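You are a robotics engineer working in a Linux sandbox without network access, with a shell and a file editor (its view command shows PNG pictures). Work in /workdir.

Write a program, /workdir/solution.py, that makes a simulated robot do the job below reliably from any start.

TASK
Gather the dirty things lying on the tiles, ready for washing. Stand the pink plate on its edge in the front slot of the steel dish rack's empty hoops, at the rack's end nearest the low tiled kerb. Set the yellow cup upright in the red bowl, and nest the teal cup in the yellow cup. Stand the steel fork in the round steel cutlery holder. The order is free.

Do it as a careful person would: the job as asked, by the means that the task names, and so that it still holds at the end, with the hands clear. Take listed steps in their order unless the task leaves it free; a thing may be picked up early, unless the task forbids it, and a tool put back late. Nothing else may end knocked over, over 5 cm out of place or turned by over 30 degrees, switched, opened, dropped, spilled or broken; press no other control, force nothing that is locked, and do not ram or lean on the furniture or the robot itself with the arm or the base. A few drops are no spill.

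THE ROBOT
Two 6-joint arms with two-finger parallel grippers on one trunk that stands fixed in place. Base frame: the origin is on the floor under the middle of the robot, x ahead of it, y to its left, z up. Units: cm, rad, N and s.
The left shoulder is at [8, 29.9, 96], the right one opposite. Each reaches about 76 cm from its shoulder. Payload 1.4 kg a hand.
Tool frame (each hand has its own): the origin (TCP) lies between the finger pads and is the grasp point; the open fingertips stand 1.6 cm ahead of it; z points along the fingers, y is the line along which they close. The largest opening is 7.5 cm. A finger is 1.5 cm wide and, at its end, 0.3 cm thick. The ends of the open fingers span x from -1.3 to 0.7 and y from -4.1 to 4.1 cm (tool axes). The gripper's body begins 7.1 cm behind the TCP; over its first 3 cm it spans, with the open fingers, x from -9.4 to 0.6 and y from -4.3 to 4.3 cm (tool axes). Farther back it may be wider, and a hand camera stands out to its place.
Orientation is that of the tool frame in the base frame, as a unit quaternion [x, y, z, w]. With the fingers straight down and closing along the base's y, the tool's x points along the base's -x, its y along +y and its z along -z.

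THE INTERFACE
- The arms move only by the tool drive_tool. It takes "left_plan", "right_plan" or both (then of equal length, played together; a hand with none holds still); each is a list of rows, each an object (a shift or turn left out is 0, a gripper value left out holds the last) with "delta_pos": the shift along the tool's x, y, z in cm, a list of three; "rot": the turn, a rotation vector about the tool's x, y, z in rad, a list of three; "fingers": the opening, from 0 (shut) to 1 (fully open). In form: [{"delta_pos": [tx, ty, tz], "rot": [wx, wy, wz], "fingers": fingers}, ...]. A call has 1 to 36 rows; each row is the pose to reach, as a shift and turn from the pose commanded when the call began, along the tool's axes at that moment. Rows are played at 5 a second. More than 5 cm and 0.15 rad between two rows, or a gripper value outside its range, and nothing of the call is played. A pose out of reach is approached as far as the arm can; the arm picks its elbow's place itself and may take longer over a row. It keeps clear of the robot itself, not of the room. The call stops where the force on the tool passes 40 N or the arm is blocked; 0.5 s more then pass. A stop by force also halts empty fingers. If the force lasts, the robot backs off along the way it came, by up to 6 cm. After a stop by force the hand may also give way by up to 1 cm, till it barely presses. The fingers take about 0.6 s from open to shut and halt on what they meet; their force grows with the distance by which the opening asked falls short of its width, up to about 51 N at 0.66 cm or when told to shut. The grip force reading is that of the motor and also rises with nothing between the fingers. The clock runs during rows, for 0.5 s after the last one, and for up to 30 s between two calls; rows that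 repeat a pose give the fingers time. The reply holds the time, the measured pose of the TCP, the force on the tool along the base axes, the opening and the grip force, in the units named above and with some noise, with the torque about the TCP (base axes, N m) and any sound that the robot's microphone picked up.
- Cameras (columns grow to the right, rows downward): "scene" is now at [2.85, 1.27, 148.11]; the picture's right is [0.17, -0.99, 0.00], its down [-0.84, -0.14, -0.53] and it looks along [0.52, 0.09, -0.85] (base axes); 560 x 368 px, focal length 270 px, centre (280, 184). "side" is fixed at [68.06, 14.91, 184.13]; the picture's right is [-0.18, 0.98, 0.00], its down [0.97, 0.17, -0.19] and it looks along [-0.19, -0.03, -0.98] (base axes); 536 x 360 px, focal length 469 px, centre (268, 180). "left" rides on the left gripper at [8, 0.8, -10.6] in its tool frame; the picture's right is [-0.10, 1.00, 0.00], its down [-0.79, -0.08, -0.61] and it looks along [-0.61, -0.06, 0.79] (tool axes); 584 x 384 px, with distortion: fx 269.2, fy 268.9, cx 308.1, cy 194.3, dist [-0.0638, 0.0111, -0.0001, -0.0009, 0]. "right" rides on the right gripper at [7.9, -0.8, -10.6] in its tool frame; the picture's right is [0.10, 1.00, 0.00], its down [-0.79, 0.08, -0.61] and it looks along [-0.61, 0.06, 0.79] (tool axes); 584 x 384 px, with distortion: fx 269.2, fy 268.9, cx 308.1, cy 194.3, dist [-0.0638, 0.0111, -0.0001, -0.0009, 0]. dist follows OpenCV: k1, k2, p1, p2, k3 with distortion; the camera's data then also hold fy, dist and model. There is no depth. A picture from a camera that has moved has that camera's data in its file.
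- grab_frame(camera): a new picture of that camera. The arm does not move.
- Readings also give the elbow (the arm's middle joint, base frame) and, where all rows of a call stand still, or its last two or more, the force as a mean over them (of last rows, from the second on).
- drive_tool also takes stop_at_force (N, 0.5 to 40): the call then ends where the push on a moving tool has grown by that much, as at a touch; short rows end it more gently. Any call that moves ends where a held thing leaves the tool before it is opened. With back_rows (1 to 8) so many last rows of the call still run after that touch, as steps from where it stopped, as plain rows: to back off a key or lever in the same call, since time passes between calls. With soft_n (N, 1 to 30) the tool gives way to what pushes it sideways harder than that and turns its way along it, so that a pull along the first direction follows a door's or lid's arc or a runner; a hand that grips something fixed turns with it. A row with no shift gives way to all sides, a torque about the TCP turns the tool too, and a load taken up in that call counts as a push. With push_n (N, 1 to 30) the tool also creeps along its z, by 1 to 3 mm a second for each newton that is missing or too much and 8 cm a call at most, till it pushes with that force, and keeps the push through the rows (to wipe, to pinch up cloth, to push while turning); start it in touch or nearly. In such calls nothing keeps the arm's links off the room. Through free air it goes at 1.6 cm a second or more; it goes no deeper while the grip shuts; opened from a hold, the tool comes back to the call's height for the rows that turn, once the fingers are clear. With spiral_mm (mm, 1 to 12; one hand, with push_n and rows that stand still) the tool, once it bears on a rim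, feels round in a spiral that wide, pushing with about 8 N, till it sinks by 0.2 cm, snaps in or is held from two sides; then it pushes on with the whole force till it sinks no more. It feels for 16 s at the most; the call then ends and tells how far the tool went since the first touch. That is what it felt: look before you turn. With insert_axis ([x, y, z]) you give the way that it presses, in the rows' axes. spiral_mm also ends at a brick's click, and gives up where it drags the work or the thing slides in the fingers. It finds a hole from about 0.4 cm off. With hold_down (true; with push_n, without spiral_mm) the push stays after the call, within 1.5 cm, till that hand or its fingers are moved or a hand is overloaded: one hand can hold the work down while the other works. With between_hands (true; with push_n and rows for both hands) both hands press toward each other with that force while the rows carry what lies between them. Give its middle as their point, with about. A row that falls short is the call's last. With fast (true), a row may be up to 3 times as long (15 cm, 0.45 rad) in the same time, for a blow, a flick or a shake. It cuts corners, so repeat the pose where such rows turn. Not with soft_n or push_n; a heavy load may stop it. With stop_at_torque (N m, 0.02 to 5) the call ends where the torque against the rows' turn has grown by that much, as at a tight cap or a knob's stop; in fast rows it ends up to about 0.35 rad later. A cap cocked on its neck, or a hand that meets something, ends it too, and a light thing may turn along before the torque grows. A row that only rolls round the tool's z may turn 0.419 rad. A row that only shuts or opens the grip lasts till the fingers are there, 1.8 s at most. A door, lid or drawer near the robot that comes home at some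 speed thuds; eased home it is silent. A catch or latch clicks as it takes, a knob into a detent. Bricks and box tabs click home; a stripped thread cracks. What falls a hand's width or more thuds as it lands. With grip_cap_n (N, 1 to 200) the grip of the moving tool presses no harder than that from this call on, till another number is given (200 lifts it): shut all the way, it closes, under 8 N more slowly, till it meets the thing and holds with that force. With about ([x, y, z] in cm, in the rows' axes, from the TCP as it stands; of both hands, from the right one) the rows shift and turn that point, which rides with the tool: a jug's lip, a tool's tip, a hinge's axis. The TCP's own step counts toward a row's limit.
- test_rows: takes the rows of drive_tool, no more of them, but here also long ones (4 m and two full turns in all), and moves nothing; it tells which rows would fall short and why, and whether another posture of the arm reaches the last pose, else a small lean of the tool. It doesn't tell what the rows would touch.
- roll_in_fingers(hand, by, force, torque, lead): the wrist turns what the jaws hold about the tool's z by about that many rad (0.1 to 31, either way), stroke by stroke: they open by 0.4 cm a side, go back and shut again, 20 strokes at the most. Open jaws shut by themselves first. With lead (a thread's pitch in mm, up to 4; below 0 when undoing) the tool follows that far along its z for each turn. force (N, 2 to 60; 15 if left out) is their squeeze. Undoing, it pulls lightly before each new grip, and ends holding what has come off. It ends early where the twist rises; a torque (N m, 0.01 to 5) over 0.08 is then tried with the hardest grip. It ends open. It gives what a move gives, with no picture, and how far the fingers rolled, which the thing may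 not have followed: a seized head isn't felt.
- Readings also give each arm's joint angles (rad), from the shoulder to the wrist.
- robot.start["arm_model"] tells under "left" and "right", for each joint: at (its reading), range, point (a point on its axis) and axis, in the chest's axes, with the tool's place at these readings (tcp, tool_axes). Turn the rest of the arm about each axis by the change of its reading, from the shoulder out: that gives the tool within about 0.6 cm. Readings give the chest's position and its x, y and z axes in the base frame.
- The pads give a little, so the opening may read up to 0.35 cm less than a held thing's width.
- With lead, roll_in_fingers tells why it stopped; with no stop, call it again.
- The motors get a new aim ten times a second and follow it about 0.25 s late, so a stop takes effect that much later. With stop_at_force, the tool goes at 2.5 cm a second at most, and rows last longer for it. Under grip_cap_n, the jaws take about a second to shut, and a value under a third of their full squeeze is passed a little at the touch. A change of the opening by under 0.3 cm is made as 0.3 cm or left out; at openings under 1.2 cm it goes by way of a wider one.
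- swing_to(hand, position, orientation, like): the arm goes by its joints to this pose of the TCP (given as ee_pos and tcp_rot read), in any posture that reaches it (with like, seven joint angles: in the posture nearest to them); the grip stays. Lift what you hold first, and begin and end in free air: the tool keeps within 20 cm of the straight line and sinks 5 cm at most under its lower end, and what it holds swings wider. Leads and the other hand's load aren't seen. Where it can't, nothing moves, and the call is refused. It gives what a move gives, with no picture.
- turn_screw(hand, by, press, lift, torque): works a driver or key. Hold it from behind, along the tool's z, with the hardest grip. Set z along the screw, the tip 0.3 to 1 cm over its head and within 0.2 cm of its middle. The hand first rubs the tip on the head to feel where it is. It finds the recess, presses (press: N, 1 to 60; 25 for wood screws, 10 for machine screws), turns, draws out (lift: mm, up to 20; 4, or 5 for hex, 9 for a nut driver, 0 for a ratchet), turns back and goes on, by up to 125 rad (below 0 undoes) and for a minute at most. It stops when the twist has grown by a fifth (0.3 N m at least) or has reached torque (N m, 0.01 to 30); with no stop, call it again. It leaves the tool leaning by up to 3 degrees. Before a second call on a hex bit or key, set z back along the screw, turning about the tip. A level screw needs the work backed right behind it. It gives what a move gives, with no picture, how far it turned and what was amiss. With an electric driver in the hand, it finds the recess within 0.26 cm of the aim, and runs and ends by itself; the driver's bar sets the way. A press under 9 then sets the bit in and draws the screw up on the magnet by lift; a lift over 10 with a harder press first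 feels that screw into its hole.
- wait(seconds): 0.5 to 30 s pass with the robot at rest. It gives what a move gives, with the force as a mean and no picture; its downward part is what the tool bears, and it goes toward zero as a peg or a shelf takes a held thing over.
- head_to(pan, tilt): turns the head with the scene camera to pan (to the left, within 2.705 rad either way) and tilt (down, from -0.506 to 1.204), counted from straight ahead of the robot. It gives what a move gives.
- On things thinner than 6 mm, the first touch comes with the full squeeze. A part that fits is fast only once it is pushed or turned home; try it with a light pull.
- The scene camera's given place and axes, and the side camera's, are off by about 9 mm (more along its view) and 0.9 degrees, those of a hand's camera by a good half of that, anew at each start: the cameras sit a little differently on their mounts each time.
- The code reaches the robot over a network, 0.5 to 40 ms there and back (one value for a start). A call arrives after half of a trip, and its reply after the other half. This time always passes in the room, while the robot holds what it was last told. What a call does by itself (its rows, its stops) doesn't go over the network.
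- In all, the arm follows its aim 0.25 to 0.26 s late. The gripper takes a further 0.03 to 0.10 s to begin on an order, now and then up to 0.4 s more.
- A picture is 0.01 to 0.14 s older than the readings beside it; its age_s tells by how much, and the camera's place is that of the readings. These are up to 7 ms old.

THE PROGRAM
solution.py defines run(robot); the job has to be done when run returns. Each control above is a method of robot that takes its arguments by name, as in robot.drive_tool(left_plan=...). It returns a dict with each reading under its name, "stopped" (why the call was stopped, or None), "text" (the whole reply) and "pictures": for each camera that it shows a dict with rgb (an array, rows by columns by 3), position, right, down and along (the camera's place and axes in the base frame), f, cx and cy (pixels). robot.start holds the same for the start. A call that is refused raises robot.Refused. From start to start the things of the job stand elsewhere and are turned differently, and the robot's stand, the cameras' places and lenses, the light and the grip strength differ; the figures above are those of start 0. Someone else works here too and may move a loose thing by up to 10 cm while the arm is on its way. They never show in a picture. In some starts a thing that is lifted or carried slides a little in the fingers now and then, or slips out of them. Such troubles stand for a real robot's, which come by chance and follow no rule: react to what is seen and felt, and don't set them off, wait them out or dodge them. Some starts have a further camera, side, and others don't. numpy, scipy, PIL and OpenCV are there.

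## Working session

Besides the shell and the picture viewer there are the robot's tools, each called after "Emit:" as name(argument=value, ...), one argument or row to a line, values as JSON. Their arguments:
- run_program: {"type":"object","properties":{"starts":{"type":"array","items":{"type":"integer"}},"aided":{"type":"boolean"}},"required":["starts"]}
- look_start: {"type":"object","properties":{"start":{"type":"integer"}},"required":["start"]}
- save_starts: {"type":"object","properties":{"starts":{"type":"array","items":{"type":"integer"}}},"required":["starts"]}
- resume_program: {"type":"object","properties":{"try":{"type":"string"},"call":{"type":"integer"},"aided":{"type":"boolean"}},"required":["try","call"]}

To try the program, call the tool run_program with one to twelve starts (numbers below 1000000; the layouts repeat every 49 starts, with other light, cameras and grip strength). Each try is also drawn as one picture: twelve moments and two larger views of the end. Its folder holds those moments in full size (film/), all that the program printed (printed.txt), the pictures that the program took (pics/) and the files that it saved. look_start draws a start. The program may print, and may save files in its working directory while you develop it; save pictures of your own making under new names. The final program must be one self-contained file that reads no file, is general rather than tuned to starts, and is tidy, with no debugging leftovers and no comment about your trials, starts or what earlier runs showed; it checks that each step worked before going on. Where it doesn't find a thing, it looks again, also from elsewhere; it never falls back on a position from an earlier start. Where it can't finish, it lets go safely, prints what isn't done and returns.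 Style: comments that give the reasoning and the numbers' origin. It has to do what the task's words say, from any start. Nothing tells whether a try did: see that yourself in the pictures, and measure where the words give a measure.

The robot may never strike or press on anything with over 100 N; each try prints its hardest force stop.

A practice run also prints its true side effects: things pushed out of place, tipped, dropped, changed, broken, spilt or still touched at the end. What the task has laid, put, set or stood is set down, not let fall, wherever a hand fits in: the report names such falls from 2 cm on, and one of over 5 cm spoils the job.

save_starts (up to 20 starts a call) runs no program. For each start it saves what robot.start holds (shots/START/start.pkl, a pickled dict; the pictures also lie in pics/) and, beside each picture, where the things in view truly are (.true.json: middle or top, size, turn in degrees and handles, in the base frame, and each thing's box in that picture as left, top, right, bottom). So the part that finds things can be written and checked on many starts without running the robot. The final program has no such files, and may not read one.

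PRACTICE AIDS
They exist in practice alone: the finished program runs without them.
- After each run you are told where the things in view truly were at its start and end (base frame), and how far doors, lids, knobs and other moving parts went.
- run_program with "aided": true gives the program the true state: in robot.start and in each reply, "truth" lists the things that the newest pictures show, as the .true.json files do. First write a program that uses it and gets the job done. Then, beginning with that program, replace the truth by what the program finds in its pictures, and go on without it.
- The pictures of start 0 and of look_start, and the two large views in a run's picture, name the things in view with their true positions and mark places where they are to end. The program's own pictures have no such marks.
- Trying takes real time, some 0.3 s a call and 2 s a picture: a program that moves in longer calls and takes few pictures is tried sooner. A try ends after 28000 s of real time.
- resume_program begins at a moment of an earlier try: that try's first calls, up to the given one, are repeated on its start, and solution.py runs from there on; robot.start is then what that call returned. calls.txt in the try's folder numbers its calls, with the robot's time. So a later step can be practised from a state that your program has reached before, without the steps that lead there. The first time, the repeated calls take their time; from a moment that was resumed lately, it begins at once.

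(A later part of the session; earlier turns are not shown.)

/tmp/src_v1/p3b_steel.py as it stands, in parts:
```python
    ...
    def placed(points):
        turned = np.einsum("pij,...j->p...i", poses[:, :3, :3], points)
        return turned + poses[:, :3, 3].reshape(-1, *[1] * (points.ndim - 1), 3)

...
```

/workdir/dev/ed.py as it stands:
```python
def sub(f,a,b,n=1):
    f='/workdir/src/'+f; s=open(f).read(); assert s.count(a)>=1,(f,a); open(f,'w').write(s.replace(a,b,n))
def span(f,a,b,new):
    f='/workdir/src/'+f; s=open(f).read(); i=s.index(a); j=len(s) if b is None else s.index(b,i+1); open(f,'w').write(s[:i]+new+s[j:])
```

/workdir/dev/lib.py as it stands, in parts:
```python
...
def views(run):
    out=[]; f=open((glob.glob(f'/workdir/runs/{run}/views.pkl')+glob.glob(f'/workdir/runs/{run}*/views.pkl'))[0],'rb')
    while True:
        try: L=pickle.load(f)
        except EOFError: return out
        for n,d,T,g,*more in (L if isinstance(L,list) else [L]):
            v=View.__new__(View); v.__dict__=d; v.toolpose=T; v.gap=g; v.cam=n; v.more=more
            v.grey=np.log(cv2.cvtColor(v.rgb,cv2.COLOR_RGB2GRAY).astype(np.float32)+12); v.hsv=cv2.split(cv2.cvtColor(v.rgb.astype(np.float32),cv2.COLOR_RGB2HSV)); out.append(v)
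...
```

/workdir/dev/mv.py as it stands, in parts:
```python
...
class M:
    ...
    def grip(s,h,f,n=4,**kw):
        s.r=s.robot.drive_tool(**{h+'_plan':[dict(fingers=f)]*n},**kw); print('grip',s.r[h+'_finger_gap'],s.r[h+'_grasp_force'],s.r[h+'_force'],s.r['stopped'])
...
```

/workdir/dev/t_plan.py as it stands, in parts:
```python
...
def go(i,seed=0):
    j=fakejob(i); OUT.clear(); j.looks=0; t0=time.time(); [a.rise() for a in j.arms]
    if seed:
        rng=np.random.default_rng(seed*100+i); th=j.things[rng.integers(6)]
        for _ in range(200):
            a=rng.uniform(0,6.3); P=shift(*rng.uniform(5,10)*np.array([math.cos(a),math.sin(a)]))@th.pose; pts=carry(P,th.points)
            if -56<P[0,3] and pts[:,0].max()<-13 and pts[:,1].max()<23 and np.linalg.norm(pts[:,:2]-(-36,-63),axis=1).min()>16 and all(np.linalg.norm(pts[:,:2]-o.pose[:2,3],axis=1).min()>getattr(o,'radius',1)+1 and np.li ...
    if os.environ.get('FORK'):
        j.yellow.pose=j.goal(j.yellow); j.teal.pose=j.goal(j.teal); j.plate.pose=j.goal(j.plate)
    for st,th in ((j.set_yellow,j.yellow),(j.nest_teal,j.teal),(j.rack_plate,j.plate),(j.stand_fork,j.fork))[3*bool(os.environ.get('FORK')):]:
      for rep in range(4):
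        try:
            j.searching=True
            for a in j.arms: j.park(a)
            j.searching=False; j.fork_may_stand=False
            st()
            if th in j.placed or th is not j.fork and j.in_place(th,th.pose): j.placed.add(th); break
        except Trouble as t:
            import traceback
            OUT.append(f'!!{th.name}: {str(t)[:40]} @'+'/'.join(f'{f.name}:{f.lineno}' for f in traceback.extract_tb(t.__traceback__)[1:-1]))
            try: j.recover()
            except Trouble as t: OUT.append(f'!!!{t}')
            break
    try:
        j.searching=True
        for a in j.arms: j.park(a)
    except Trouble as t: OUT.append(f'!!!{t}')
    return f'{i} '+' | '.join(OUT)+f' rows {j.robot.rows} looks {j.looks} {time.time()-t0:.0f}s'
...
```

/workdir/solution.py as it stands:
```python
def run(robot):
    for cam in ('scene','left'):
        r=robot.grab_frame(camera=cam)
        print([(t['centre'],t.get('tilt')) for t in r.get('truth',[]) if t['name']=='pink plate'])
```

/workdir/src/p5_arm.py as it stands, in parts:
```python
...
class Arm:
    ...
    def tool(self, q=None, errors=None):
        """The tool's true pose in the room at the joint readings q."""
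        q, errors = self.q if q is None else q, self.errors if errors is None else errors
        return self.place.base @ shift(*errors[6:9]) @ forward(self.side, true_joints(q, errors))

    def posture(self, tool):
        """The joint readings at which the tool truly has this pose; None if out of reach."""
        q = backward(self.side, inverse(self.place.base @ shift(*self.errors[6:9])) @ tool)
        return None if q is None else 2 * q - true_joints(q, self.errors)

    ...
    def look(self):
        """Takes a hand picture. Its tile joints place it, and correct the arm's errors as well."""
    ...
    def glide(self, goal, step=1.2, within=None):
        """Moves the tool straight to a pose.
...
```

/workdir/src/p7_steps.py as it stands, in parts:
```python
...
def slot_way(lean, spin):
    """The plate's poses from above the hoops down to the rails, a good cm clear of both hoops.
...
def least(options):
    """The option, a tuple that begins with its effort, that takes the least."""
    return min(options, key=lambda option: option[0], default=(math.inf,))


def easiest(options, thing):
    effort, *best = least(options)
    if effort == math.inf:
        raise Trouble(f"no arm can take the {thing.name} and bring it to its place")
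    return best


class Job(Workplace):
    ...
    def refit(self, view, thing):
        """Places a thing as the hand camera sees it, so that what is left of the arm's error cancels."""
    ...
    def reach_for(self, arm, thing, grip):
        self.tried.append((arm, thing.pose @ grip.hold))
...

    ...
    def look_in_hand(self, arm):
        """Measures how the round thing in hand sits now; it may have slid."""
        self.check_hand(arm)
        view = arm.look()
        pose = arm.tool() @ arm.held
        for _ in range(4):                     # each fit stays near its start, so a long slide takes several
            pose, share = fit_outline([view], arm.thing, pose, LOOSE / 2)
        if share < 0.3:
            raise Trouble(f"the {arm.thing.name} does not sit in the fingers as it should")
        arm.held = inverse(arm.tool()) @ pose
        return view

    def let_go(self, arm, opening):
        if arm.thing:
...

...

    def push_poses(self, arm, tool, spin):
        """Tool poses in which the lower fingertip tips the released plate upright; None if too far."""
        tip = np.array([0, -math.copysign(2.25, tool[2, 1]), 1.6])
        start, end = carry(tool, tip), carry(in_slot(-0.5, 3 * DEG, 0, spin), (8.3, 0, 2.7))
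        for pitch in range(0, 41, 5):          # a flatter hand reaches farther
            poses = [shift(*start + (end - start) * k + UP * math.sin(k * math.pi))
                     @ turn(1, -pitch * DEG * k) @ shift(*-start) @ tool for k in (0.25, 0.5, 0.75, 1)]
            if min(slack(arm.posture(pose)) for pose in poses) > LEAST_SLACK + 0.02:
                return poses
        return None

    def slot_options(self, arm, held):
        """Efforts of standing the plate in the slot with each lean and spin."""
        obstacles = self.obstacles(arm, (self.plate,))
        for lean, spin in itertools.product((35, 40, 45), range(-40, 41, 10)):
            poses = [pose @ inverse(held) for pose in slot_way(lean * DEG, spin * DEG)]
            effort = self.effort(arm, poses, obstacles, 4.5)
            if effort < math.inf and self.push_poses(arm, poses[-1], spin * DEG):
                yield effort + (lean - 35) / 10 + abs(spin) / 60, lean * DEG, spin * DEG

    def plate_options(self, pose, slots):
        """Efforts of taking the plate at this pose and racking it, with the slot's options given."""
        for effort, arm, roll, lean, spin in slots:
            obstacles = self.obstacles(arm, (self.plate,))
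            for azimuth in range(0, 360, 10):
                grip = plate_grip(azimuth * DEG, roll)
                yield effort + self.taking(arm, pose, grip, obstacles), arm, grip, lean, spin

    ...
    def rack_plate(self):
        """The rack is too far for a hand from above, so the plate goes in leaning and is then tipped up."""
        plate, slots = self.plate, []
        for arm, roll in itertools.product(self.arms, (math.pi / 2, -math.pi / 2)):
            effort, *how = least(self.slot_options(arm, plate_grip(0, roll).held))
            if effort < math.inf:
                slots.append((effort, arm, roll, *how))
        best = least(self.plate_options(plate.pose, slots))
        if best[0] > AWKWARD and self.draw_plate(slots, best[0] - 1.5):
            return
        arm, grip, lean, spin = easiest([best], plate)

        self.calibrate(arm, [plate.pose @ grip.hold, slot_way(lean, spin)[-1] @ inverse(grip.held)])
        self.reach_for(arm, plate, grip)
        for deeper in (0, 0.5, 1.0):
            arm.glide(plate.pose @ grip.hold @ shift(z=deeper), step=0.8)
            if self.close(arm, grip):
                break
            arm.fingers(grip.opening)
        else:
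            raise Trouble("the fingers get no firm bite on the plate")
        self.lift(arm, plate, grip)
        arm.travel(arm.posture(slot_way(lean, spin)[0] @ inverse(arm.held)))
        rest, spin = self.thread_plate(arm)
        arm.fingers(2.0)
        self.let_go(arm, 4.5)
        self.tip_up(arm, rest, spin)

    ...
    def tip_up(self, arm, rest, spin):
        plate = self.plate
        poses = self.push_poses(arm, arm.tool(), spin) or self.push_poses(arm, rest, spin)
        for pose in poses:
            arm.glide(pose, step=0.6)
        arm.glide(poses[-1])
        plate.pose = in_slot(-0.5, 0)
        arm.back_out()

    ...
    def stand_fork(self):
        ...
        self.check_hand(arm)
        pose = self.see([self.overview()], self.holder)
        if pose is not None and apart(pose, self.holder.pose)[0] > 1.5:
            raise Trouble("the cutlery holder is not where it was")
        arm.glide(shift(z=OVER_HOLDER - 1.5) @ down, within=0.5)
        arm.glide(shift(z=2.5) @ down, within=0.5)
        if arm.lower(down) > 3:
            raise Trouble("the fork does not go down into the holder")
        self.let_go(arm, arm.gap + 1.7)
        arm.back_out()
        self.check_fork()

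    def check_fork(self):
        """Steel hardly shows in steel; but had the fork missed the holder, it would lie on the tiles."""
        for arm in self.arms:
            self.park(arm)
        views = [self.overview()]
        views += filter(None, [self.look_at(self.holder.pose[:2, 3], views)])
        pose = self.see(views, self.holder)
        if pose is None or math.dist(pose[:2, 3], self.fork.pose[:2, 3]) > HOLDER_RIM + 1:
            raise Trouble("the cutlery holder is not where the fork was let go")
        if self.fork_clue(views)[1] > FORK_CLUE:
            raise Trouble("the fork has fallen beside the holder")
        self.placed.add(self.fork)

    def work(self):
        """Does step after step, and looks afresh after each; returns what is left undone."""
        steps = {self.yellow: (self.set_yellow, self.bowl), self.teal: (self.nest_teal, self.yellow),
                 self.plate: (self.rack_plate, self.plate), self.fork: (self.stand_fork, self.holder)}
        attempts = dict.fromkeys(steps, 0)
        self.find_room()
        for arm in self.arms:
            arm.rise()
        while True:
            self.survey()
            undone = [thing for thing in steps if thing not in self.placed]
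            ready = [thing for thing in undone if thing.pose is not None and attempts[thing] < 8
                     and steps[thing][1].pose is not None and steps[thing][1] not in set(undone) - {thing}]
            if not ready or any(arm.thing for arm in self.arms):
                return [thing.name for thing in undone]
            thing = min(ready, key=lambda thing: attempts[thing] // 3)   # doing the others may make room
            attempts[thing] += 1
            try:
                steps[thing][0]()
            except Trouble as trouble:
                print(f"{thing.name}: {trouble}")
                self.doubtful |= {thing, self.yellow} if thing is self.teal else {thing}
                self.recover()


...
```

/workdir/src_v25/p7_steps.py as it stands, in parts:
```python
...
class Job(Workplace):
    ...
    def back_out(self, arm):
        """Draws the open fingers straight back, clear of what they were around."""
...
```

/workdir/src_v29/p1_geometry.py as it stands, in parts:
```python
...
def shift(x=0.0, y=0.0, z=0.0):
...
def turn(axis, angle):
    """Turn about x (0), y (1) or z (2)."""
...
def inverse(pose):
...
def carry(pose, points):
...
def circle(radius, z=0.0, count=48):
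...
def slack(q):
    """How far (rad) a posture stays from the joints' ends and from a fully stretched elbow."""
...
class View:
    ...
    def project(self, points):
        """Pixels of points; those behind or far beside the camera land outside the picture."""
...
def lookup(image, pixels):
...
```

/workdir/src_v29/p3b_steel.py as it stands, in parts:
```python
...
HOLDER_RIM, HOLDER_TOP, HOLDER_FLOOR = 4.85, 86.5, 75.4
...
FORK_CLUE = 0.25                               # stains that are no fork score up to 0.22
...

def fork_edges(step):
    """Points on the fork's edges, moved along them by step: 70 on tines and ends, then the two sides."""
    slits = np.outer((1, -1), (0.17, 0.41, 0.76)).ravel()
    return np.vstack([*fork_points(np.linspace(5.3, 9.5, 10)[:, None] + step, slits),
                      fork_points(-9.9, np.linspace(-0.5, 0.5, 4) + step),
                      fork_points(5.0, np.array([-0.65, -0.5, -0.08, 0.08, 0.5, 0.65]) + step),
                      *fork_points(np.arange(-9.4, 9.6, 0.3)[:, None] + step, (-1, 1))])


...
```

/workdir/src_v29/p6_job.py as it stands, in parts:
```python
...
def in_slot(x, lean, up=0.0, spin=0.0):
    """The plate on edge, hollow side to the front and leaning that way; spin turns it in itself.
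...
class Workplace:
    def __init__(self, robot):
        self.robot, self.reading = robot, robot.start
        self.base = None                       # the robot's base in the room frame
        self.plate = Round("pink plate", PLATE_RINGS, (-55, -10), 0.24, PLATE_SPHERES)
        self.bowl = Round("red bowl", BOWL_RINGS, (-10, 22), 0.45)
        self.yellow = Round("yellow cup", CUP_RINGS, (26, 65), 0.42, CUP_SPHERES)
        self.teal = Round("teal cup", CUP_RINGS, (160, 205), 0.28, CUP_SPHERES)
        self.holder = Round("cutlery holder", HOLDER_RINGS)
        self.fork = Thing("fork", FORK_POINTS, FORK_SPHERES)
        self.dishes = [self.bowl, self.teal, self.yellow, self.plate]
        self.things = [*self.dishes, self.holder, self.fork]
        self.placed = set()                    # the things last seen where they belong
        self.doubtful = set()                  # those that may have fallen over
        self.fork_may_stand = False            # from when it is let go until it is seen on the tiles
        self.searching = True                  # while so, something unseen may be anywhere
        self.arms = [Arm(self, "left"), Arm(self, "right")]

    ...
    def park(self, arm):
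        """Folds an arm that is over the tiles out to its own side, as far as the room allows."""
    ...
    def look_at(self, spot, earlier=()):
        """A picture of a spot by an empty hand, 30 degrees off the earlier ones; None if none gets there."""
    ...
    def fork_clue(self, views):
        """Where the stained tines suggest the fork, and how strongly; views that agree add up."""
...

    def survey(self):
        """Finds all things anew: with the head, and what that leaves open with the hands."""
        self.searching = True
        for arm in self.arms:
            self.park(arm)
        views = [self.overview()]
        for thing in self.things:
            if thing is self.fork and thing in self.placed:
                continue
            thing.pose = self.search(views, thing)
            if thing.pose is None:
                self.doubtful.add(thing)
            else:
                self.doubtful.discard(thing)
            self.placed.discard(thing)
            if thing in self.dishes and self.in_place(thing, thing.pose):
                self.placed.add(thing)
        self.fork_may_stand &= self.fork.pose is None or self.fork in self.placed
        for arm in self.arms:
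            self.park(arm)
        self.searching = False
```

```bash
cd /workdir/dev; cat ed.py; cp -r ../src ../src_v37; cat > e1.py <<'E'
from ed import *
sub('p3b_steel.py','''def fork_edges(step):''','''def new_handle(before, after, holder):
    """Whether a thin line has newly come between two head pictures where a fork would lean in the holder."""
    change = after.grey - before.grey
    thin = cv2.morphologyEx(np.abs(change - np.median(change)), cv2.MORPH_TOPHAT, np.ones((7, 7)))
    feet = np.vstack([circle(radius, HOLDER_FLOOR, 16) for radius in (2, 4)])
    ways = circle(HOLDER_RIM - 0.3, HOLDER_TOP, 120)[:, None] - feet
    ways /= np.linalg.norm(ways, axis=-1, keepdims=True)
    lines = after.project(feet + ways * np.linspace(9, 19, 21)[:, None, None, None] + (*holder[:2, 3], 0))
    from_the_side = np.linalg.norm(lines[0] - lines[-1], axis=-1) > 12
    return np.any(from_the_side & (np.percentile(lookup(thin, lines), 35, axis=0) > 0.14))   # grain makes 0.06


def fork_edges(step):''')
sub('p6_job.py','''    def survey(self):''','''    def fork_stands(self, views):
        """Whether the fork was let go inside the holder, and does not lie on the tiles now.

        Steel may not show against steel; where its handle does, that outweighs a faint clue on the tiles.
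        """
        fork, holder = self.fork.pose, self.holder.pose
        if fork is None or holder is None or math.dist(fork[:3, 3], (*holder[:2, 3], HOLDER_TOP - 2)) > 6:
            return False
        views += filter(None, [self.look_at(holder[:2, 3], views)])
        return self.fork_clue(views)[1] < FORK_CLUE * (1 + new_handle(self.last_overview, views[0], holder))

    def survey(self):''')
sub('p6_job.py','''            if thing is self.fork and thing in self.placed:
                continue
''','''            if thing is self.fork and (thing in self.placed or self.fork_stands(views)):
                self.placed.add(thing)
                continue
''')
sub('p6_job.py','''            self.park(arm)
        self.searching = False''','''            self.park(arm)
        self.searching, self.last_overview = False, views[0]''')
sub('p6_job.py','''        self.arms = [Arm(self, "left")''','''        self.last_overview = None              # the head's picture from before the last step
        self.arms = [Arm(self, "left")''')
span('p7_steps.py','''        self.check_fork()
''','''    def work(self):''','\n')
sub('p7_steps.py','''        view = arm.look()
        if thing is self.plate:                # a stroke that misses the fork does no harm
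            self.refit(view, thing)
        arm.glide(stroke[0] @ shift(z=-1.5), within=0.3)
''','''        for left in (3.5, 1.5):
            view = arm.look()
            if thing is self.plate:            # a stroke that misses the fork does no harm
                self.refit(view, thing)
            arm.glide(stroke[0] @ shift(z=-left), within=0.3)
''')
span('p7_steps.py','''    def push_poses(self''','''    def plate_options(''','''    def push_poses(self, arm, tool, spin):
        """The lean (degrees) up to which the lower fingertip can push the released plate, and the tool's poses.

        Its weight is 2 cm behind its rim, so from less than 15 degrees it goes on by itself.
        """
        tip = np.array([0, -math.copysign(2.25, tool[2, 1]), 1.6])
        for lean, pitch in itertools.product((3, 7, 11), range(0, 41, 5)):   # a flatter hand reaches farther
            start, end = carry(tool, tip), carry(in_slot(-0.5, lean * DEG, 0, spin), (8.3, 0, 2.7))
            poses = [shift(*start + (end - start) * k + UP * math.sin(k * math.pi))
                     @ turn(1, -pitch * DEG * k) @ shift(*-start) @ tool for k in (0.25, 0.5, 0.75, 1)]
            if min(slack(arm.posture(pose)) for pose in poses) > LEAST_SLACK + 0.02:
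                return lean, poses
        return math.inf, []

    def slot_options(self, arm, held):
        """Efforts of standing the plate in the slot with each lean and spin."""
        obstacles = self.obstacles(arm, (self.plate,))
        for lean, spin in itertools.product((35, 40, 45), range(-40, 41, 10)):
            poses = [pose @ inverse(held) for pose in slot_way(lean * DEG, spin * DEG)]
            effort = self.effort(arm, poses, obstacles, 4.5)
            if effort < math.inf:
                lean_left, _ = self.push_poses(arm, poses[-1], spin * DEG)
                yield effort + (lean - 35) / 10 + abs(spin) / 60 + (lean_left - 3) / 2, lean * DEG, spin * DEG

''')
sub('p7_steps.py','''        poses = self.push_poses(arm, arm.tool(), spin) or self.push_poses(arm, rest, spin)
''','''        _, poses = least(self.push_poses(arm, tool, spin) for tool in (arm.tool(), rest))
''')
sub('p7_steps.py','''        self.reach_for(arm, plate, grip)
        for deeper''','''        self.reach_for(arm, plate, grip)
        lean, spin = easiest(self.slot_options(arm, grip.held), plate)       # the reach is known better now
        for deeper''')
E
python3 e1.py; diff -r ../src_v37 ../src | head -150
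```

```text
def sub(f,a,b,n=1):
    f='/workdir/src/'+f; s=open(f).read(); assert s.count(a)>=1,(f,a); open(f,'w').write(s.replace(a,b,n))
def span(f,a,b,new):
    f='/workdir/src/'+f; s=open(f).read(); i=s.index(a); j=len(s) if b is None else s.index(b,i+1); open(f,'w').write(s[:i]+new+s[j:])
diff -r ../src_v37/p3b_steel.py ../src/p3b_steel.py
159a160,171
> def new_handle(before, after, holder):
>     """Whether a thin line has newly come between two head pictures where a fork would lean in the holder."""
>     change = after.grey - before.grey
>     thin = cv2.morphologyEx(np.abs(change - np.median(change)), cv2.MORPH_TOPHAT, np.ones((7, 7)))
>     feet = np.vstack([circle(radius, HOLDER_FLOOR, 16) for radius in (2, 4)])
>     ways = circle(HOLDER_RIM - 0.3, HOLDER_TOP, 120)[:, None] - feet
>     ways /= np.linalg.norm(ways, axis=-1, keepdims=True)
>     lines = after.project(feet + ways * np.linspace(9, 19, 21)[:, None, None, None] + (*holder[:2, 3], 0))
>     from_the_side = np.linalg.norm(lines[0] - lines[-1], axis=-1) > 12
>     return np.any(from_the_side & (np.percentile(lookup(thin, lines), 35, axis=0) > 0.14))   # grain makes 0.06
> 
> 
diff -r ../src_v37/p6_job.py ../src/p6_job.py
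41a42
>         self.last_overview = None              # the head's picture from before the last step
270a272,282
>     def fork_stands(self, views):
>         """Whether the fork was let go inside the holder, and does not lie on the tiles now.
> 
>         Steel may not show against steel; where its handle does, that outweighs a faint clue on the tiles.
>         """
>         fork, holder = self.fork.pose, self.holder.pose
>         if fork is None or holder is None or math.dist(fork[:3, 3], (*holder[:2, 3], HOLDER_TOP - 2)) > 6:
>             return False
>         views += filter(None, [self.look_at(holder[:2, 3], views)])
>         return self.fork_clue(views)[1] < FORK_CLUE * (1 + new_handle(self.last_overview, views[0], holder))
> 
278c290,291
<             if thing is self.fork and thing in self.placed:
---
>             if thing is self.fork and (thing in self.placed or self.fork_stands(views)):
>                 self.placed.add(thing)
291c304
<         self.searching = False
---
>         self.searching, self.last_overview = False, views[0]
diff -r ../src_v37/p7_steps.py ../src/p7_steps.py
247,250c247,251
<         view = arm.look()
<         if thing is self.plate:                # a stroke that misses the fork does no harm
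<             self.refit(view, thing)
<         arm.glide(stroke[0] @ shift(z=-1.5), within=0.3)
---
>         for left in (3.5, 1.5):
>             view = arm.look()
>             if thing is self.plate:            # a stroke that misses the fork does no harm
>                 self.refit(view, thing)
>             arm.glide(stroke[0] @ shift(z=-left), within=0.3)
378c379,382
<         """Tool poses in which the lower fingertip tips the released plate upright; None if too far."""
---
>         """The lean (degrees) up to which the lower fingertip can push the released plate, and the tool's poses.
> 
>         Its weight is 2 cm behind its rim, so from less than 15 degrees it goes on by itself.
>         """
380,381c384,385
<         start, end = carry(tool, tip), carry(in_slot(-0.5, 3 * DEG, 0, spin), (8.3, 0, 2.7))
<         for pitch in range(0, 41, 5):          # a flatter hand reaches farther
---
>         for lean, pitch in itertools.product((3, 7, 11), range(0, 41, 5)):   # a flatter hand reaches farther
>             start, end = carry(tool, tip), carry(in_slot(-0.5, lean * DEG, 0, spin), (8.3, 0, 2.7))
385,386c389,390
<                 return poses
<         return None
---
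>                 return lean, poses
>         return math.inf, []
394,395c398,400
<             if effort < math.inf and self.push_poses(arm, poses[-1], spin * DEG):
<                 yield effort + (lean - 35) / 10 + abs(spin) / 60, lean * DEG, spin * DEG
---
>             if effort < math.inf:
>                 lean_left, _ = self.push_poses(arm, poses[-1], spin * DEG)
>                 yield effort + (lean - 35) / 10 + abs(spin) / 60 + (lean_left - 3) / 2, lean * DEG, spin * DEG
433a439
>         lean, spin = easiest(self.slot_options(arm, grip.held), plate)       # the reach is known better now
468c474
<         poses = self.push_poses(arm, arm.tool(), spin) or self.push_poses(arm, rest, spin)
---
>         _, poses = least(self.push_poses(arm, tool, spin) for tool in (arm.tool(), rest))
583,596d588
<         self.check_fork()
< 
<     def check_fork(self):
<         """Steel hardly shows in steel; but had the fork missed the holder, it would lie on the tiles."""
<         for arm in self.arms:
<             self.park(arm)
<         views = [self.overview()]
<         views += filter(None, [self.look_at(self.holder.pose[:2, 3], views)])
<         pose = self.see(views, self.holder)
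<         if pose is None or math.dist(pose[:2, 3], self.fork.pose[:2, 3]) > HOLDER_RIM + 1:
<             raise Trouble("the cutlery holder is not where the fork was let go")
<         if self.fork_clue(views)[1] > FORK_CLUE:
<             raise Trouble("the fork has fallen beside the holder")
<         self.placed.add(self.fork)
```

```bash
cd /workdir/dev; cat > e2.py <<'E'
from ed import *
sub('p7_steps.py','''        self.let_go(arm, arm.gap + 1.7)
        arm.back_out()
''','''        self.let_go(arm, arm.gap + 1.7)
        self.doubtful.add(fork)                # if it has missed, it may lie any way up
        arm.back_out()
''')
E
python3 e2.py; sed -i 's/^Job.check_fork=.*; Arm.look=look/Arm.look=look/; s/if th in j.placed or th is not j.fork/if th is j.fork and th.pose[2,3]>81 or th is not j.fork/' t_plan.py; OMP_NUM_THREADS=1 timeout 560 python3 t_plan.py 0 | cut -c1-200; cat build.sh
```

```text
0 yell l 2.2 | teal l 1.2 | slide l 3.7 | rack_plate l 1.9 l35 s10 | move_fork r 5.9 x0 f-1 t27 s21 | stand_fork l 4.9 x-2 f+1 t20 s-0 rows 710 looks 13 9s
1 yell r 2.0 | teal l 1.2 | rack_plate l 2.0 l35 s0 | stand_fork r 2.8 x-1 f+1 t10 s0 rows 605 looks 15 6s
2 yell r 1.6 | teal r 1.1 | rack_plate r 2.3 l40 s0 | stand_fork r 2.7 x-2 f+1 t20 s0 rows 415 looks 9 4s
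3 yell l 1.6 | teal l 1.1 | rack_plate l 2.2 l35 s0 | stand_fork r 2.5 x0 f+1 t30 s0 rows 580 looks 18 7s
4 yell r 1.5 | teal r 1.1 | rack_plate l 4.2 l40 s20 | stand_fork r 2.8 x-2 f+1 t10 s0 rows 543 looks 14 6s
5 yell l 2.1 | teal l 1.1 | rack_plate l 2.5 l35 s20 | stand_fork l 3.2 x-2 f+1 t10 s0 rows 502 looks 13 5s
6 yell r 1.8 | teal l 1.1 | slide l 4.1 | rack_plate l 2.3 l35 s10 | stand_fork r 2.8 x-2 f+1 t10 s0 rows 672 looks 14 9s
7 yell r 1.6 | teal r 1.2 | slide l 4.7 | rack_plate l 2.6 l35 s30 | move_fork l 4.7 x1 f+1 t-30 s0 | stand_fork r 3.3 x1 f+1 t30 s-0 rows 759 looks 16 11s
8 yell l 2.1 | teal l 1.1 | rack_plate l 2.7 l40 s0 | stand_fork r 3.1 x-2 f+1 t10 s0 rows 559 looks 14 7s
9 yell l 2.0 | teal l 1.2 | slide l 4.4 | rack_plate l 2.3 l35 s10 | stand_fork r 3.3 x-2 f+1 t10 s0 rows 646 looks 14 7s
10 yell l 2.0 | teal l 1.2 | slide l 3.9 | rack_plate l 2.1 l35 s20 | move_fork l 5.3 x0 f-1 t15 s0 | stand_fork l 4.6 x-2 f+1 t10 s0 rows 644 looks 10 7s
11 yell l 1.6 | teal l 1.1 | slide l 3.7 | rack_plate l 1.8 l35 s0 | stand_fork r 3.5 x-2 f+1 t10 s0 rows 606 looks 13 8s
12 yell l 1.9 | teal l 1.1 | slide l 4.0 | rack_plate l 2.1 l35 s10 | move_fork r 6.6 x2 f+1 t-30 s0 | stand_fork l 4.0 x-1 f+1 t20 s0 rows 685 looks 14 8s
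13 move_cup l 3.6 | yell l 1.9 | teal r 1.4 | slide l 4.2 | rack_plate l 2.1 l35 s20 | stand_fork r 3.4 x-2 f+1 t20 s0 rows 734 looks 15 9s
14 yell l 1.6 | teal l 1.1 | slide l 3.8 | rack_plate l 2.2 l35 s10 | stand_fork l 3.4 x-2 f+1 t10 s0 rows 597 looks 9 7s
15 yell l 2.1 | teal l 1.1 | rack_plate l 1.8 l35 s0 | move_fork r 4.8 x0 f+1 t-27 s-21 | stand_fork r 3.4 x0 f+1 t30 s-0 rows 646 looks 12 9s
16 yell l 1.5 | teal l 1.1 | slide l 4.4 | rack_plate l 1.7 l35 s0 | stand_fork l 2.7 x-2 f+1 t20 s0 rows 514 looks 10 6s
17 yell l 1.7 | teal l 1.2 | slide l 3.8 | rack_plate l 1.9 l35 s10 | move_fork r 6.6 x0 f-1 t27 s-21 | stand_fork l 6.5 x-2 f+1 t10 s-0 rows 729 looks 13 9s
18 yell l 1.6 | teal l 1.2 | slide l 3.5 | rack_plate l 1.8 l35 s10 | move_fork l 5.3 x1 f+1 t-30 s0 | stand_fork l 4.7 x-1 f+1 t10 s-0 rows 658 looks 10 8s
19 yell l 2.0 | teal l 1.1 | rack_plate l 2.2 l35 s20 | stand_fork r 2.8 x-2 f+1 t10 s0 rows 592 looks 14 7s
20 yell l 2.7 | teal l 1.2 | rack_plate l 2.5 l35 s30 | stand_fork r 2.6 x0 f+1 t30 s0 rows 612 looks 16 6s
21 yell l 1.8 | teal l 1.1 | rack_plate l 3.4 l35 s0 | stand_fork l 3.9 x-4 f+1 t0 s0 rows 516 looks 7 4s
22 yell l 1.8 | teal l 1.1 | rack_plate l 2.1 l35 s0 | stand_fork r 2.8 x-1 f+1 t10 s0 rows 528 looks 16 7s
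23 yell l 1.9 | teal l 1.1 | rack_plate l 1.7 l35 s0 | stand_fork l 2.9 x-1 f+1 t10 s0 rows 548 looks 8 5s
24 yell l 1.7 | teal l 1.1 | rack_plate l 3.3 l40 s0 | stand_fork r 2.8 x-2 f+1 t10 s0 rows 561 looks 12 5s
25 yell l 1.7 | teal l 1.1 | rack_plate l 2.8 l40 s0 | stand_fork l 2.9 x-2 f+1 t10 s0 rows 564 looks 11 5s
26 yell r 2.4 | teal l 1.2 | slide l 4.1 | rack_plate l 2.3 l35 s20 | stand_fork r 3.7 x-2 f+1 t20 s0 rows 667 looks 16 7s
27 yell r 2.0 | teal r 1.2 | slide l 4.3 | rack_plate l 2.4 l35 s40 | stand_fork r 2.4 x-1 f+1 t20 s0 rows 655 looks 16 8s
28 yell l 2.1 | teal l 1.1 | slide l 4.0 | rack_plate l 2.4 l40 s0 | stand_fork r 2.7 x0 f+1 t30 s0 rows 587 looks 16 7s
29 yell l 1.8 | move_cup l 2.7 | teal l 1.2 | slide l 3.8 | rack_plate l 2.0 l35 s20 | stand_fork r 3.3 x-2 f+1 t20 s0 rows 727 looks 14 13s
30 yell l 1.8 | teal l 1.1 | rack_plate l 2.0 l35 s10 | stand_fork r 2.8 x-2 f+1 t10 s0 rows 585 looks 17 7s
31 yell r 1.7 | teal r 1.1 | rack_plate r 2.3 l40 s-10 | stand_fork r 2.4 x-1 f+1 t20 s0 rows 467 looks 10 5s
32 yell l 2.1 | teal l 1.1 | slide l 4.3 | rack_plate l 2.2 l40 s0 | stand_fork r 2.4 x-1 f+1 t20 s0 rows 597 looks 13 6s
33 yell l 2.0 | teal l 1.1 | slide l 4.2 | rack_plate l 2.3 l40 s0 | stand_fork r 2.5 x0 f+1 t30 s0 rows 605 looks 15 7s
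34 yell r 1.5 | teal r 1.1 | rack_plate r 1.7 l35 s0 | move_fork r 6.8 x1 f-1 t-15 s-0 | stand_fork r 3.2 x1 f+1 t30 s0 rows 564 looks 15 11s
35 yell l 1.8 | teal l 1.1 | slide l 4.0 | rack_plate l 2.1 l35 s10 | stand_fork r 2.8 x-2 f+1 t10 s0 rows 630 looks 17 9s
36 yell r 1.7 | teal l 1.2 | rack_plate r 2.9 l40 s-30 | move_fork r 5.6 x0 f-1 t0 s25 | stand_fork r 3.8 x0 f+1 t30 s-0 rows 600 looks 14 9s
37 yell l 1.9 | teal r 1.9 | slide l 4.0 | rack_plate l 2.0 l35 s20 | stand_fork r 3.3 x-1 f+1 t20 s0 rows 623 looks 12 6s
38 yell l 1.8 | teal l 1.1 | slide l 4.2 | rack_plate l 1.9 l35 s0 | stand_fork r 3.0 x-2 f+1 t20 s0 rows 612 looks 13 7s
39 yell r 1.7 | teal l 1.2 | rack_plate l 2.2 l35 s10 | slide r 5.0 | move_fork r 4.9 x-2 f-1 t-15 s0 | stand_fork r 3.3 x0 f+1 t30 s-0 rows 685 looks 17 11s
#!/bin/bash
# usage: build.sh [extra files]
cd /workdir; cat src/p[0-9]*.py "$@" > solution.py; python3 -c "import ast;ast.parse(open('solution.py').read())"; wc -l solution.py
```

```bash
cd /workdir; dev/build.sh dev/dbg.py; sed -i 's/itertools.product((3, 7, 11), range(0, 41, 5))/itertools.product((11,), range(0, 41, 5))/; s/(lean_left - 3) \/ 2/(lean_left - 11) \/ 2/' solution.py; grep -n "product((11,)\|lean_left - 11" solution.py
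```

```text
2150 solution.py
1819:        for lean, pitch in itertools.product((11,), range(0, 41, 5)):   # a flatter hand reaches farther
1835:                yield effort + (lean - 35) / 10 + abs(spin) / 60 + (lean_left - 11) / 2, lean * DEG, spin * DEG
```

Emit:
run_program(
  starts=[200,210,300,303,322,327,296,298],
  aided=true,
)

```text
start 200: the program ran to its end; ended at 228 s after 132 calls; force stops 0; side effects: none; picture: runs/040_start200/film.png
truly, at the start (base frame, cm): pink plate middle [53.2, 0.9, 76.7], turned 104.0 degrees; left front plate slot top [78.6, -5.4, 84.5], turned -88.0 degrees; yellow cup middle [54.7, -19.7, 79.0], turned -88.0 degrees; dirty bowl top [28.6, -7.2, 76.0], turned -95.0 degrees; teal cup middle [39.3, -22.3, 79.0], turned 7.0 degrees; dirty cup top [54.7, -19.7, 75.6], turned -88.0 degrees; fork middle [28.8, -36.6, 76.1], turned 110.0 degrees; spoon holder top [49.2, -32.0, 75.4], turned -88.0 degrees; steel spoon holder middle [49.2, -32.0, 80.8], turned -88.0 degrees; red bowl middle [28.6, -7.2, 78.2], turned -95.0 degrees; blue scouring sponge middle [64.1, -37.3, 75.9]
truly, at the end (base frame, cm): pink plate middle [78.4, -5.7, 95.1], turned -144.0 degrees; left front plate slot top [78.6, -5.4, 84.5], turned -88.0 degrees; yellow cup middle [28.0, -6.9, 80.0], turned -36.0 degrees; dirty bowl top [28.6, -7.2, 76.0], turned -95.0 degrees; teal cup middle [28.0, -6.9, 84.8], turned 175.0 degrees; dirty cup top [28.0, -6.9, 76.6], turned -36.0 degrees; fork middle [50.8, -33.1, 83.3], turned 144.0 degrees; spoon holder top [49.3, -32.0, 75.4], turned -88.0 degrees; big wash pot middle [45.5, -69.8, 81.3], turned -101.0 degrees; sponge middle [39.6, 74.7, 76.6]
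All four things are in their places.

start 210: the program ran to its end; ended at 219 s after 120 calls; force stops 0; side effects: none; picture: runs/040_start210/film.png
truly, at the start (base frame, cm): pink plate middle [52.8, 25.3, 76.7], turned -97.0 degrees; left front plate slot top [79.4, 19.2, 84.5], turned -90.0 degrees; yellow cup middle [50.4, 7.8, 79.0], turned 97.0 degrees; dirty bowl top [27.8, 23.9, 76.0], turned 91.0 degrees; teal cup middle [41.0, 8.1, 79.0], turned 89.0 degrees; dirty cup top [50.4, 7.8, 75.6], turned 97.0 degrees; fork middle [31.8, -13.1, 76.1], turned 33.0 degrees; spoon holder top [48.6, -5.3, 75.4], turned -16.0 degrees; steel wok turner middle [52.2, -39.7, 85.1], turned -158.0 degrees; big wash pot middle [43.4, -43.5, 81.3], turned -103.0 degrees; steel spoon holder middle [48.6, -5.3, 80.8], turned -16.0 degrees; blue scouring sponge middle [63.4, -11.9, 75.9]; red bowl middle [27.8, 23.9, 78.2], turned 91.0 degrees; blue tap lever middle [33.9, -54.4, 120.2], turned to 0.0 degrees (shut 0.0, open 90.0); old pipe offcut middle [75.0, -53.4, 74.8], turned -90.0 degrees
truly, at the end (base frame, cm): pink plate middle [80.7, 19.1, 94.6], turned 105.0 degrees; left front plate slot top [79.4, 19.2, 84.5], turned -90.0 degrees; yellow cup middle [28.4, 24.0, 80.0], turned 87.0 degrees; dirty bowl top [27.8, 23.9, 76.0], turned 91.0 degrees; teal cup middle [28.3, 24.0, 84.9], turned -180.0 degrees; dirty cup top [28.4, 24.0, 76.6], turned 87.0 degrees; fork middle [48.8, -7.1, 83.3], turned 99.0 degrees; spoon holder top [48.6, -5.3, 75.4], turned -16.0 degrees; red bowl middle [27.8, 23.9, 78.2], turned 91.0 degrees; big wash pot middle [43.4, -43.5, 81.3], turned -103.0 degrees; white soap tub middle [43.1, -72.9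, 107.6], turned 18.0 degrees; steel wok turner middle [52.2, -39.7, 85.1], turned -158.0 degrees
truly, parts that move: blue tap lever turns from 0 (shut) to 90 (open) degrees: 0 at the start, 0 to 0 on the way, 0 at the end
All four things are in their places.

start 300: the program ran to its end; ended at 215 s after 126 calls; force stops 0; side effects: none; picture: runs/040_start300/film.png
truly, at the start (base frame, cm): pink plate middle [51.8, 13.0, 76.7], turned 86.0 degrees; left front plate slot top [79.2, 7.8, 84.5], turned -93.0 degrees; yellow cup middle [53.9, -4.0, 79.0], turned -93.0 degrees; dirty bowl top [28.9, 18.6, 76.0], turned 11.0 degrees; teal cup middle [34.7, 1.8, 79.0], turned 168.0 degrees; dirty cup top [53.9, -4.0, 75.6], turned -93.0 degrees; fork middle [27.2, -22.8, 76.1], turned 106.0 degrees; spoon holder top [46.9, -27.7, 75.4], turned -174.0 degrees; red bowl middle [28.9, 18.6, 78.2], turned 11.0 degrees; steel spoon holder middle [46.9, -27.7, 80.8], turned -174.0 degrees
truly, at the end (base frame, cm): pink plate middle [80.5, 7.5, 94.4], turned -102.0 degrees; left front plate slot top [79.2, 7.8, 84.5], turned -93.0 degrees; yellow cup middle [28.6, 19.8, 80.0], turned -63.0 degrees; dirty bowl top [28.9, 18.6, 76.0], turned 11.0 degrees; teal cup middle [28.6, 19.8, 84.5], turned -140.0 degrees; dirty cup top [28.6, 19.8, 76.6], turned -63.0 degrees; fork middle [48.1, -29.1, 83.3], turned 138.0 degrees; spoon holder top [46.8, -27.7, 75.4], turned -175.0 degrees; big wash pot middle [39.7, -52.8, 81.3], turned -106.0 degrees; steel wok turner middle [48.8, -49.6, 85.1], turned -161.0 degrees; steel spoon holder middle [46.8, -27.7, 80.8], turned -175.0 degrees; red bowl middle [28.9, 18.6, 78.2], turned 11.0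 degrees
All four things are in their places.

start 303: the program ran to its end; ended at 289 s after 145 calls; force stops 0; side effects: none; picture: runs/040_start303/film.png
truly, at the start (base frame, cm): pink plate middle [55.3, 28.4, 76.7], turned -6.0 degrees; left front plate slot top [82.1, 23.1, 84.5], turned -83.0 degrees; yellow cup middle [59.2, 7.1, 79.0], turned -83.0 degrees; dirty bowl top [32.2, 24.4, 76.0], turned -89.0 degrees; teal cup middle [46.0, 1.1, 79.0], turned 94.0 degrees; dirty cup top [59.2, 7.1, 75.6], turned -83.0 degrees; fork middle [34.9, 0.9, 76.1], turned -92.0 degrees; big wash pot middle [53.9, -43.5, 81.3], turned -96.0 degrees; steel wok turner middle [62.2, -38.7, 85.1], turned -151.0 degrees; steel spoon holder middle [55.4, -13.4, 80.8], turned 166.0 degrees; red bowl middle [32.2, 24.4, 78.2], turned -89.0 degrees; blue scouring sponge middle [70.0, -9.7, 75.9]
truly, at the end (base frame, cm): pink plate middle [82.6, 22.9, 95.4], turned 85.0 degrees; left front plate slot top [82.1, 23.1, 84.5], turned -83.0 degrees; yellow cup middle [32.7, 24.6, 80.0], turned 73.0 degrees; dirty bowl top [32.2, 24.4, 76.0], turned -89.0 degrees; teal cup middle [32.7, 24.6, 84.5], turned 47.0 degrees; dirty cup top [32.7, 24.6, 76.6], turned 73.0 degrees; fork middle [57.2, -13.9, 83.3], turned 164.0 degrees; red bowl middle [32.2, 24.4, 78.2], turned -89.0 degrees
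yellow cup: the fingers missed the yellow cup
All four things are in their places.

start 322: the program ran to its end; ended at 240 s after 141 calls; force stops 0; side effects: none; picture: runs/040_start322/film.png
truly, at the start (base frame, cm): pink plate middle [54.7, 26.1, 76.7], turned 164.0 degrees; left front plate slot top [82.3, 18.2, 84.5], turned -93.0 degrees; yellow cup middle [57.1, 6.2, 79.0], turned -93.0 degrees; dirty bowl top [31.1, 23.8, 76.0], turned 177.0 degrees; teal cup middle [45.2, 7.8, 79.0], turned -93.0 degrees; dirty cup top [57.1, 6.2, 75.6], turned -93.0 degrees; fork middle [33.2, -5.1, 76.1], turned 102.0 degrees; spoon holder top [52.1, -4.3, 75.4], turned 2.0 degrees; steel wok turner middle [52.4, -39.4, 85.1], turned -160.0 degrees; big wash pot middle [43.4, -42.8, 81.3], turned -106.0 degrees; steel spoon holder middle [52.1, -4.3, 80.8], turned 2.0 degrees; blue scouring sponge middle [64.9, -12.1, 75.9]; red bowl middle [31.1, 23.8, 78.2], turned 177.0 degrees; blue tap lever middle [33.4, -53.2, 120.2], turned to 0.0 degrees (shut 0.0, open 90.0); old pipe offcut middle [74.6, -54.1, 74.8], turned -93.0 degrees
truly, at the end (base frame, cm): pink plate middle [83.5, 17.8, 94.7], turned 63.0 degrees; left front plate slot top [82.3, 18.2, 84.5], turned -93.0 degrees; yellow cup middle [31.2, 23.9, 80.0], turned -167.0 degrees; dirty bowl top [31.1, 23.8, 76.0], turned 177.0 degrees; teal cup middle [31.2, 23.9, 85.0], turned -53.0 degrees; dirty cup top [31.2, 23.9, 76.6], turned -167.0 degrees; fork middle [53.6, -3.2, 83.3], turned -143.0 degrees; spoon holder top [52.1, -4.3, 75.4], turned 2.0 degrees; blue tap lever middle [33.4, -53.2, 120.2], turned to 0.0 degrees (shut 0.0, open 90.0); big wash pot middle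 [43.4, -42.8, 81.3], turned -106.0 degrees; steel wok turner middle [52.4, -39.4, 85.1], turned -160.0 degrees; red bowl middle [31.1, 23.8, 78.2], turned 177.0 degrees; white soap tub middle [41.8, -72.1, 107.6], turned 15.0 degrees; steel spoon holder middle [52.1, -4.3, 80.8], turned 2.0 degrees
truly, parts that move: blue tap lever turns from 0 (shut) to 90 (open) degrees: 0 at the start, 0 to 0 on the way, 0 at the end
All four things are in their places.

start 327: the program ran to its end; ended at 325 s after 162 calls; force stops 0; side effects: none; picture: runs/040_start327/film.png
truly, at the start (base frame, cm): pink plate middle [51.7, 30.9, 76.7], turned -77.0 degrees; left front plate slot top [82.4, 25.2, 84.5], turned -85.0 degrees; yellow cup middle [59.0, 9.9, 79.0], turned -85.0 degrees; dirty bowl top [30.9, 27.8, 76.0], turned 93.0 degrees; teal cup middle [47.8, 8.1, 79.0], turned -74.0 degrees; dirty cup top [59.0, 9.9, 75.6], turned -85.0 degrees; fork middle [32.4, 4.1, 76.1], turned -26.0 degrees; spoon holder top [54.2, -7.7, 75.4], turned -39.0 degrees; big wash pot middle [51.9, -40.4, 81.3], turned -98.0 degrees; red bowl middle [30.9, 27.8, 78.2], turned 93.0 degrees; steel wok turner middle [60.4, -35.9, 85.1], turned -153.0 degrees; steel spoon holder middle [54.2, -7.7, 80.8], turned -39.0 degrees
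truly, at the end (base frame, cm): pink plate middle [83.6, 24.9, 94.7], turned 136.0 degrees; left front plate slot top [82.4, 25.2, 84.5], turned -85.0 degrees; yellow cup middle [31.9, 28.2, 80.0], turned -118.0 degrees; dirty bowl top [30.9, 27.8, 76.0], turned 93.0 degrees; teal cup middle [31.9, 28.2, 84.5], turned -41.0 degrees; dirty cup top [31.9, 28.2, 76.6], turned -118.0 degrees; fork middle [57.1, -5.8, 84.5], turned -153.0 degrees; spoon holder top [54.2, -7.7, 75.4], turned -39.0 degrees; red bowl middle [30.9, 27.8, 78.2], turned 93.0 degrees; big wash pot middle [51.9, -40.4, 81.3], turned -98.0 degrees
fork: the right arm was stopped: stopped in row 5 (right hand): the held thing left the tool; the commanded pose is now the measured one
fork: the right arm was stopped: stopped in row 5 (right hand): the held thing left the tool; the commanded pose is now the measured one
All four things are in their places.

start 296: the program ran to its end; ended at 178 s after 105 calls; force stops 0; side effects: none; picture: runs/040_start296/film.png
truly, at the start (base frame, cm): pink plate middle [54.7, -17.8, 76.7], turned 102.0 degrees; left front plate slot top [83.0, -26.8, 84.5], turned -92.0 degrees; yellow cup middle [58.0, -39.1, 79.0], turned -92.0 degrees; dirty bowl top [32.0, -12.3, 76.0], turned -98.0 degrees; teal cup middle [48.1, -42.1, 79.0], turned 76.0 degrees; dirty cup top [58.0, -39.1, 75.6], turned -92.0 degrees; fork middle [30.3, -51.7, 76.1], turned 110.0 degrees; spoon holder top [50.8, -62.5, 75.4], turned -154.0 degrees; red bowl middle [32.0, -12.3, 78.2], turned -98.0 degrees; sponge middle [50.4, 56.2, 76.6]; steel spoon holder middle [50.8, -62.5, 80.8], turned -154.0 degrees
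truly, at the end (base frame, cm): pink plate middle [83.1, -27.2, 95.2], turned -95.0 degrees; left front plate slot top [83.0, -26.8, 84.5], turned -92.0 degrees; yellow cup middle [32.3, -12.5, 80.0], turned -122.0 degrees; dirty bowl top [32.0, -12.3, 76.0], turned -98.0 degrees; teal cup middle [32.3, -12.5, 85.0], turned 150.0 degrees; dirty cup top [32.3, -12.5, 76.6], turned -122.0 degrees; fork middle [52.6, -62.5, 83.3], turned 178.0 degrees; spoon holder top [50.8, -62.5, 75.4], turned -154.0 degrees; sponge middle [50.4, 56.2, 76.6]
truly, parts that move: blue tap lever turns from 0 (shut) to 90 (open) degrees: 0 at the start, 0 to 0 on the way, 0 at the end
fork: the fork is not where it was
All four things are in their places.

start 298: the program ran to its end; ended at 175 s after 103 calls; force stops 0; side effects: none; picture: runs/040_start298/film.png
truly, at the start (base frame, cm): pink plate middle [53.2, 0.9, 76.7], turned 104.0 degrees; left front plate slot top [78.6, -5.4, 84.5], turned -88.0 degrees; yellow cup middle [54.7, -19.7, 79.0], turned -88.0 degrees; dirty bowl top [28.6, -7.2, 76.0], turned -95.0 degrees; teal cup middle [39.3, -22.3, 79.0], turned 7.0 degrees; dirty cup top [54.7, -19.7, 75.6], turned -88.0 degrees; fork middle [28.8, -36.6, 76.1], turned 110.0 degrees; spoon holder top [49.2, -32.0, 75.4], turned -88.0 degrees; steel spoon holder middle [49.2, -32.0, 80.8], turned -88.0 degrees; red bowl middle [28.6, -7.2, 78.2], turned -95.0 degrees
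truly, at the end (base frame, cm): pink plate middle [79.9, -5.6, 94.4], turned -60.0 degrees; left front plate slot top [78.6, -5.4, 84.5], turned -88.0 degrees; yellow cup middle [28.9, -7.4, 80.0], turned -128.0 degrees; dirty bowl top [28.6, -7.2, 76.0], turned -95.0 degrees; teal cup middle [28.9, -7.4, 84.5], turned 52.0 degrees; dirty cup top [28.9, -7.4, 76.6], turned -128.0 degrees; fork middle [50.7, -33.1, 83.3], turned 141.0 degrees; spoon holder top [49.3, -32.0, 75.4], turned -87.0 degrees; big wash pot middle [45.5, -69.8, 81.3], turned -101.0 degrees
truly, parts that move: blue tap lever turns from 0 (shut) to 90 (open) degrees: 0 at the start, 0 to 0 on the way, 0 at the end
All four things are in their places.
```

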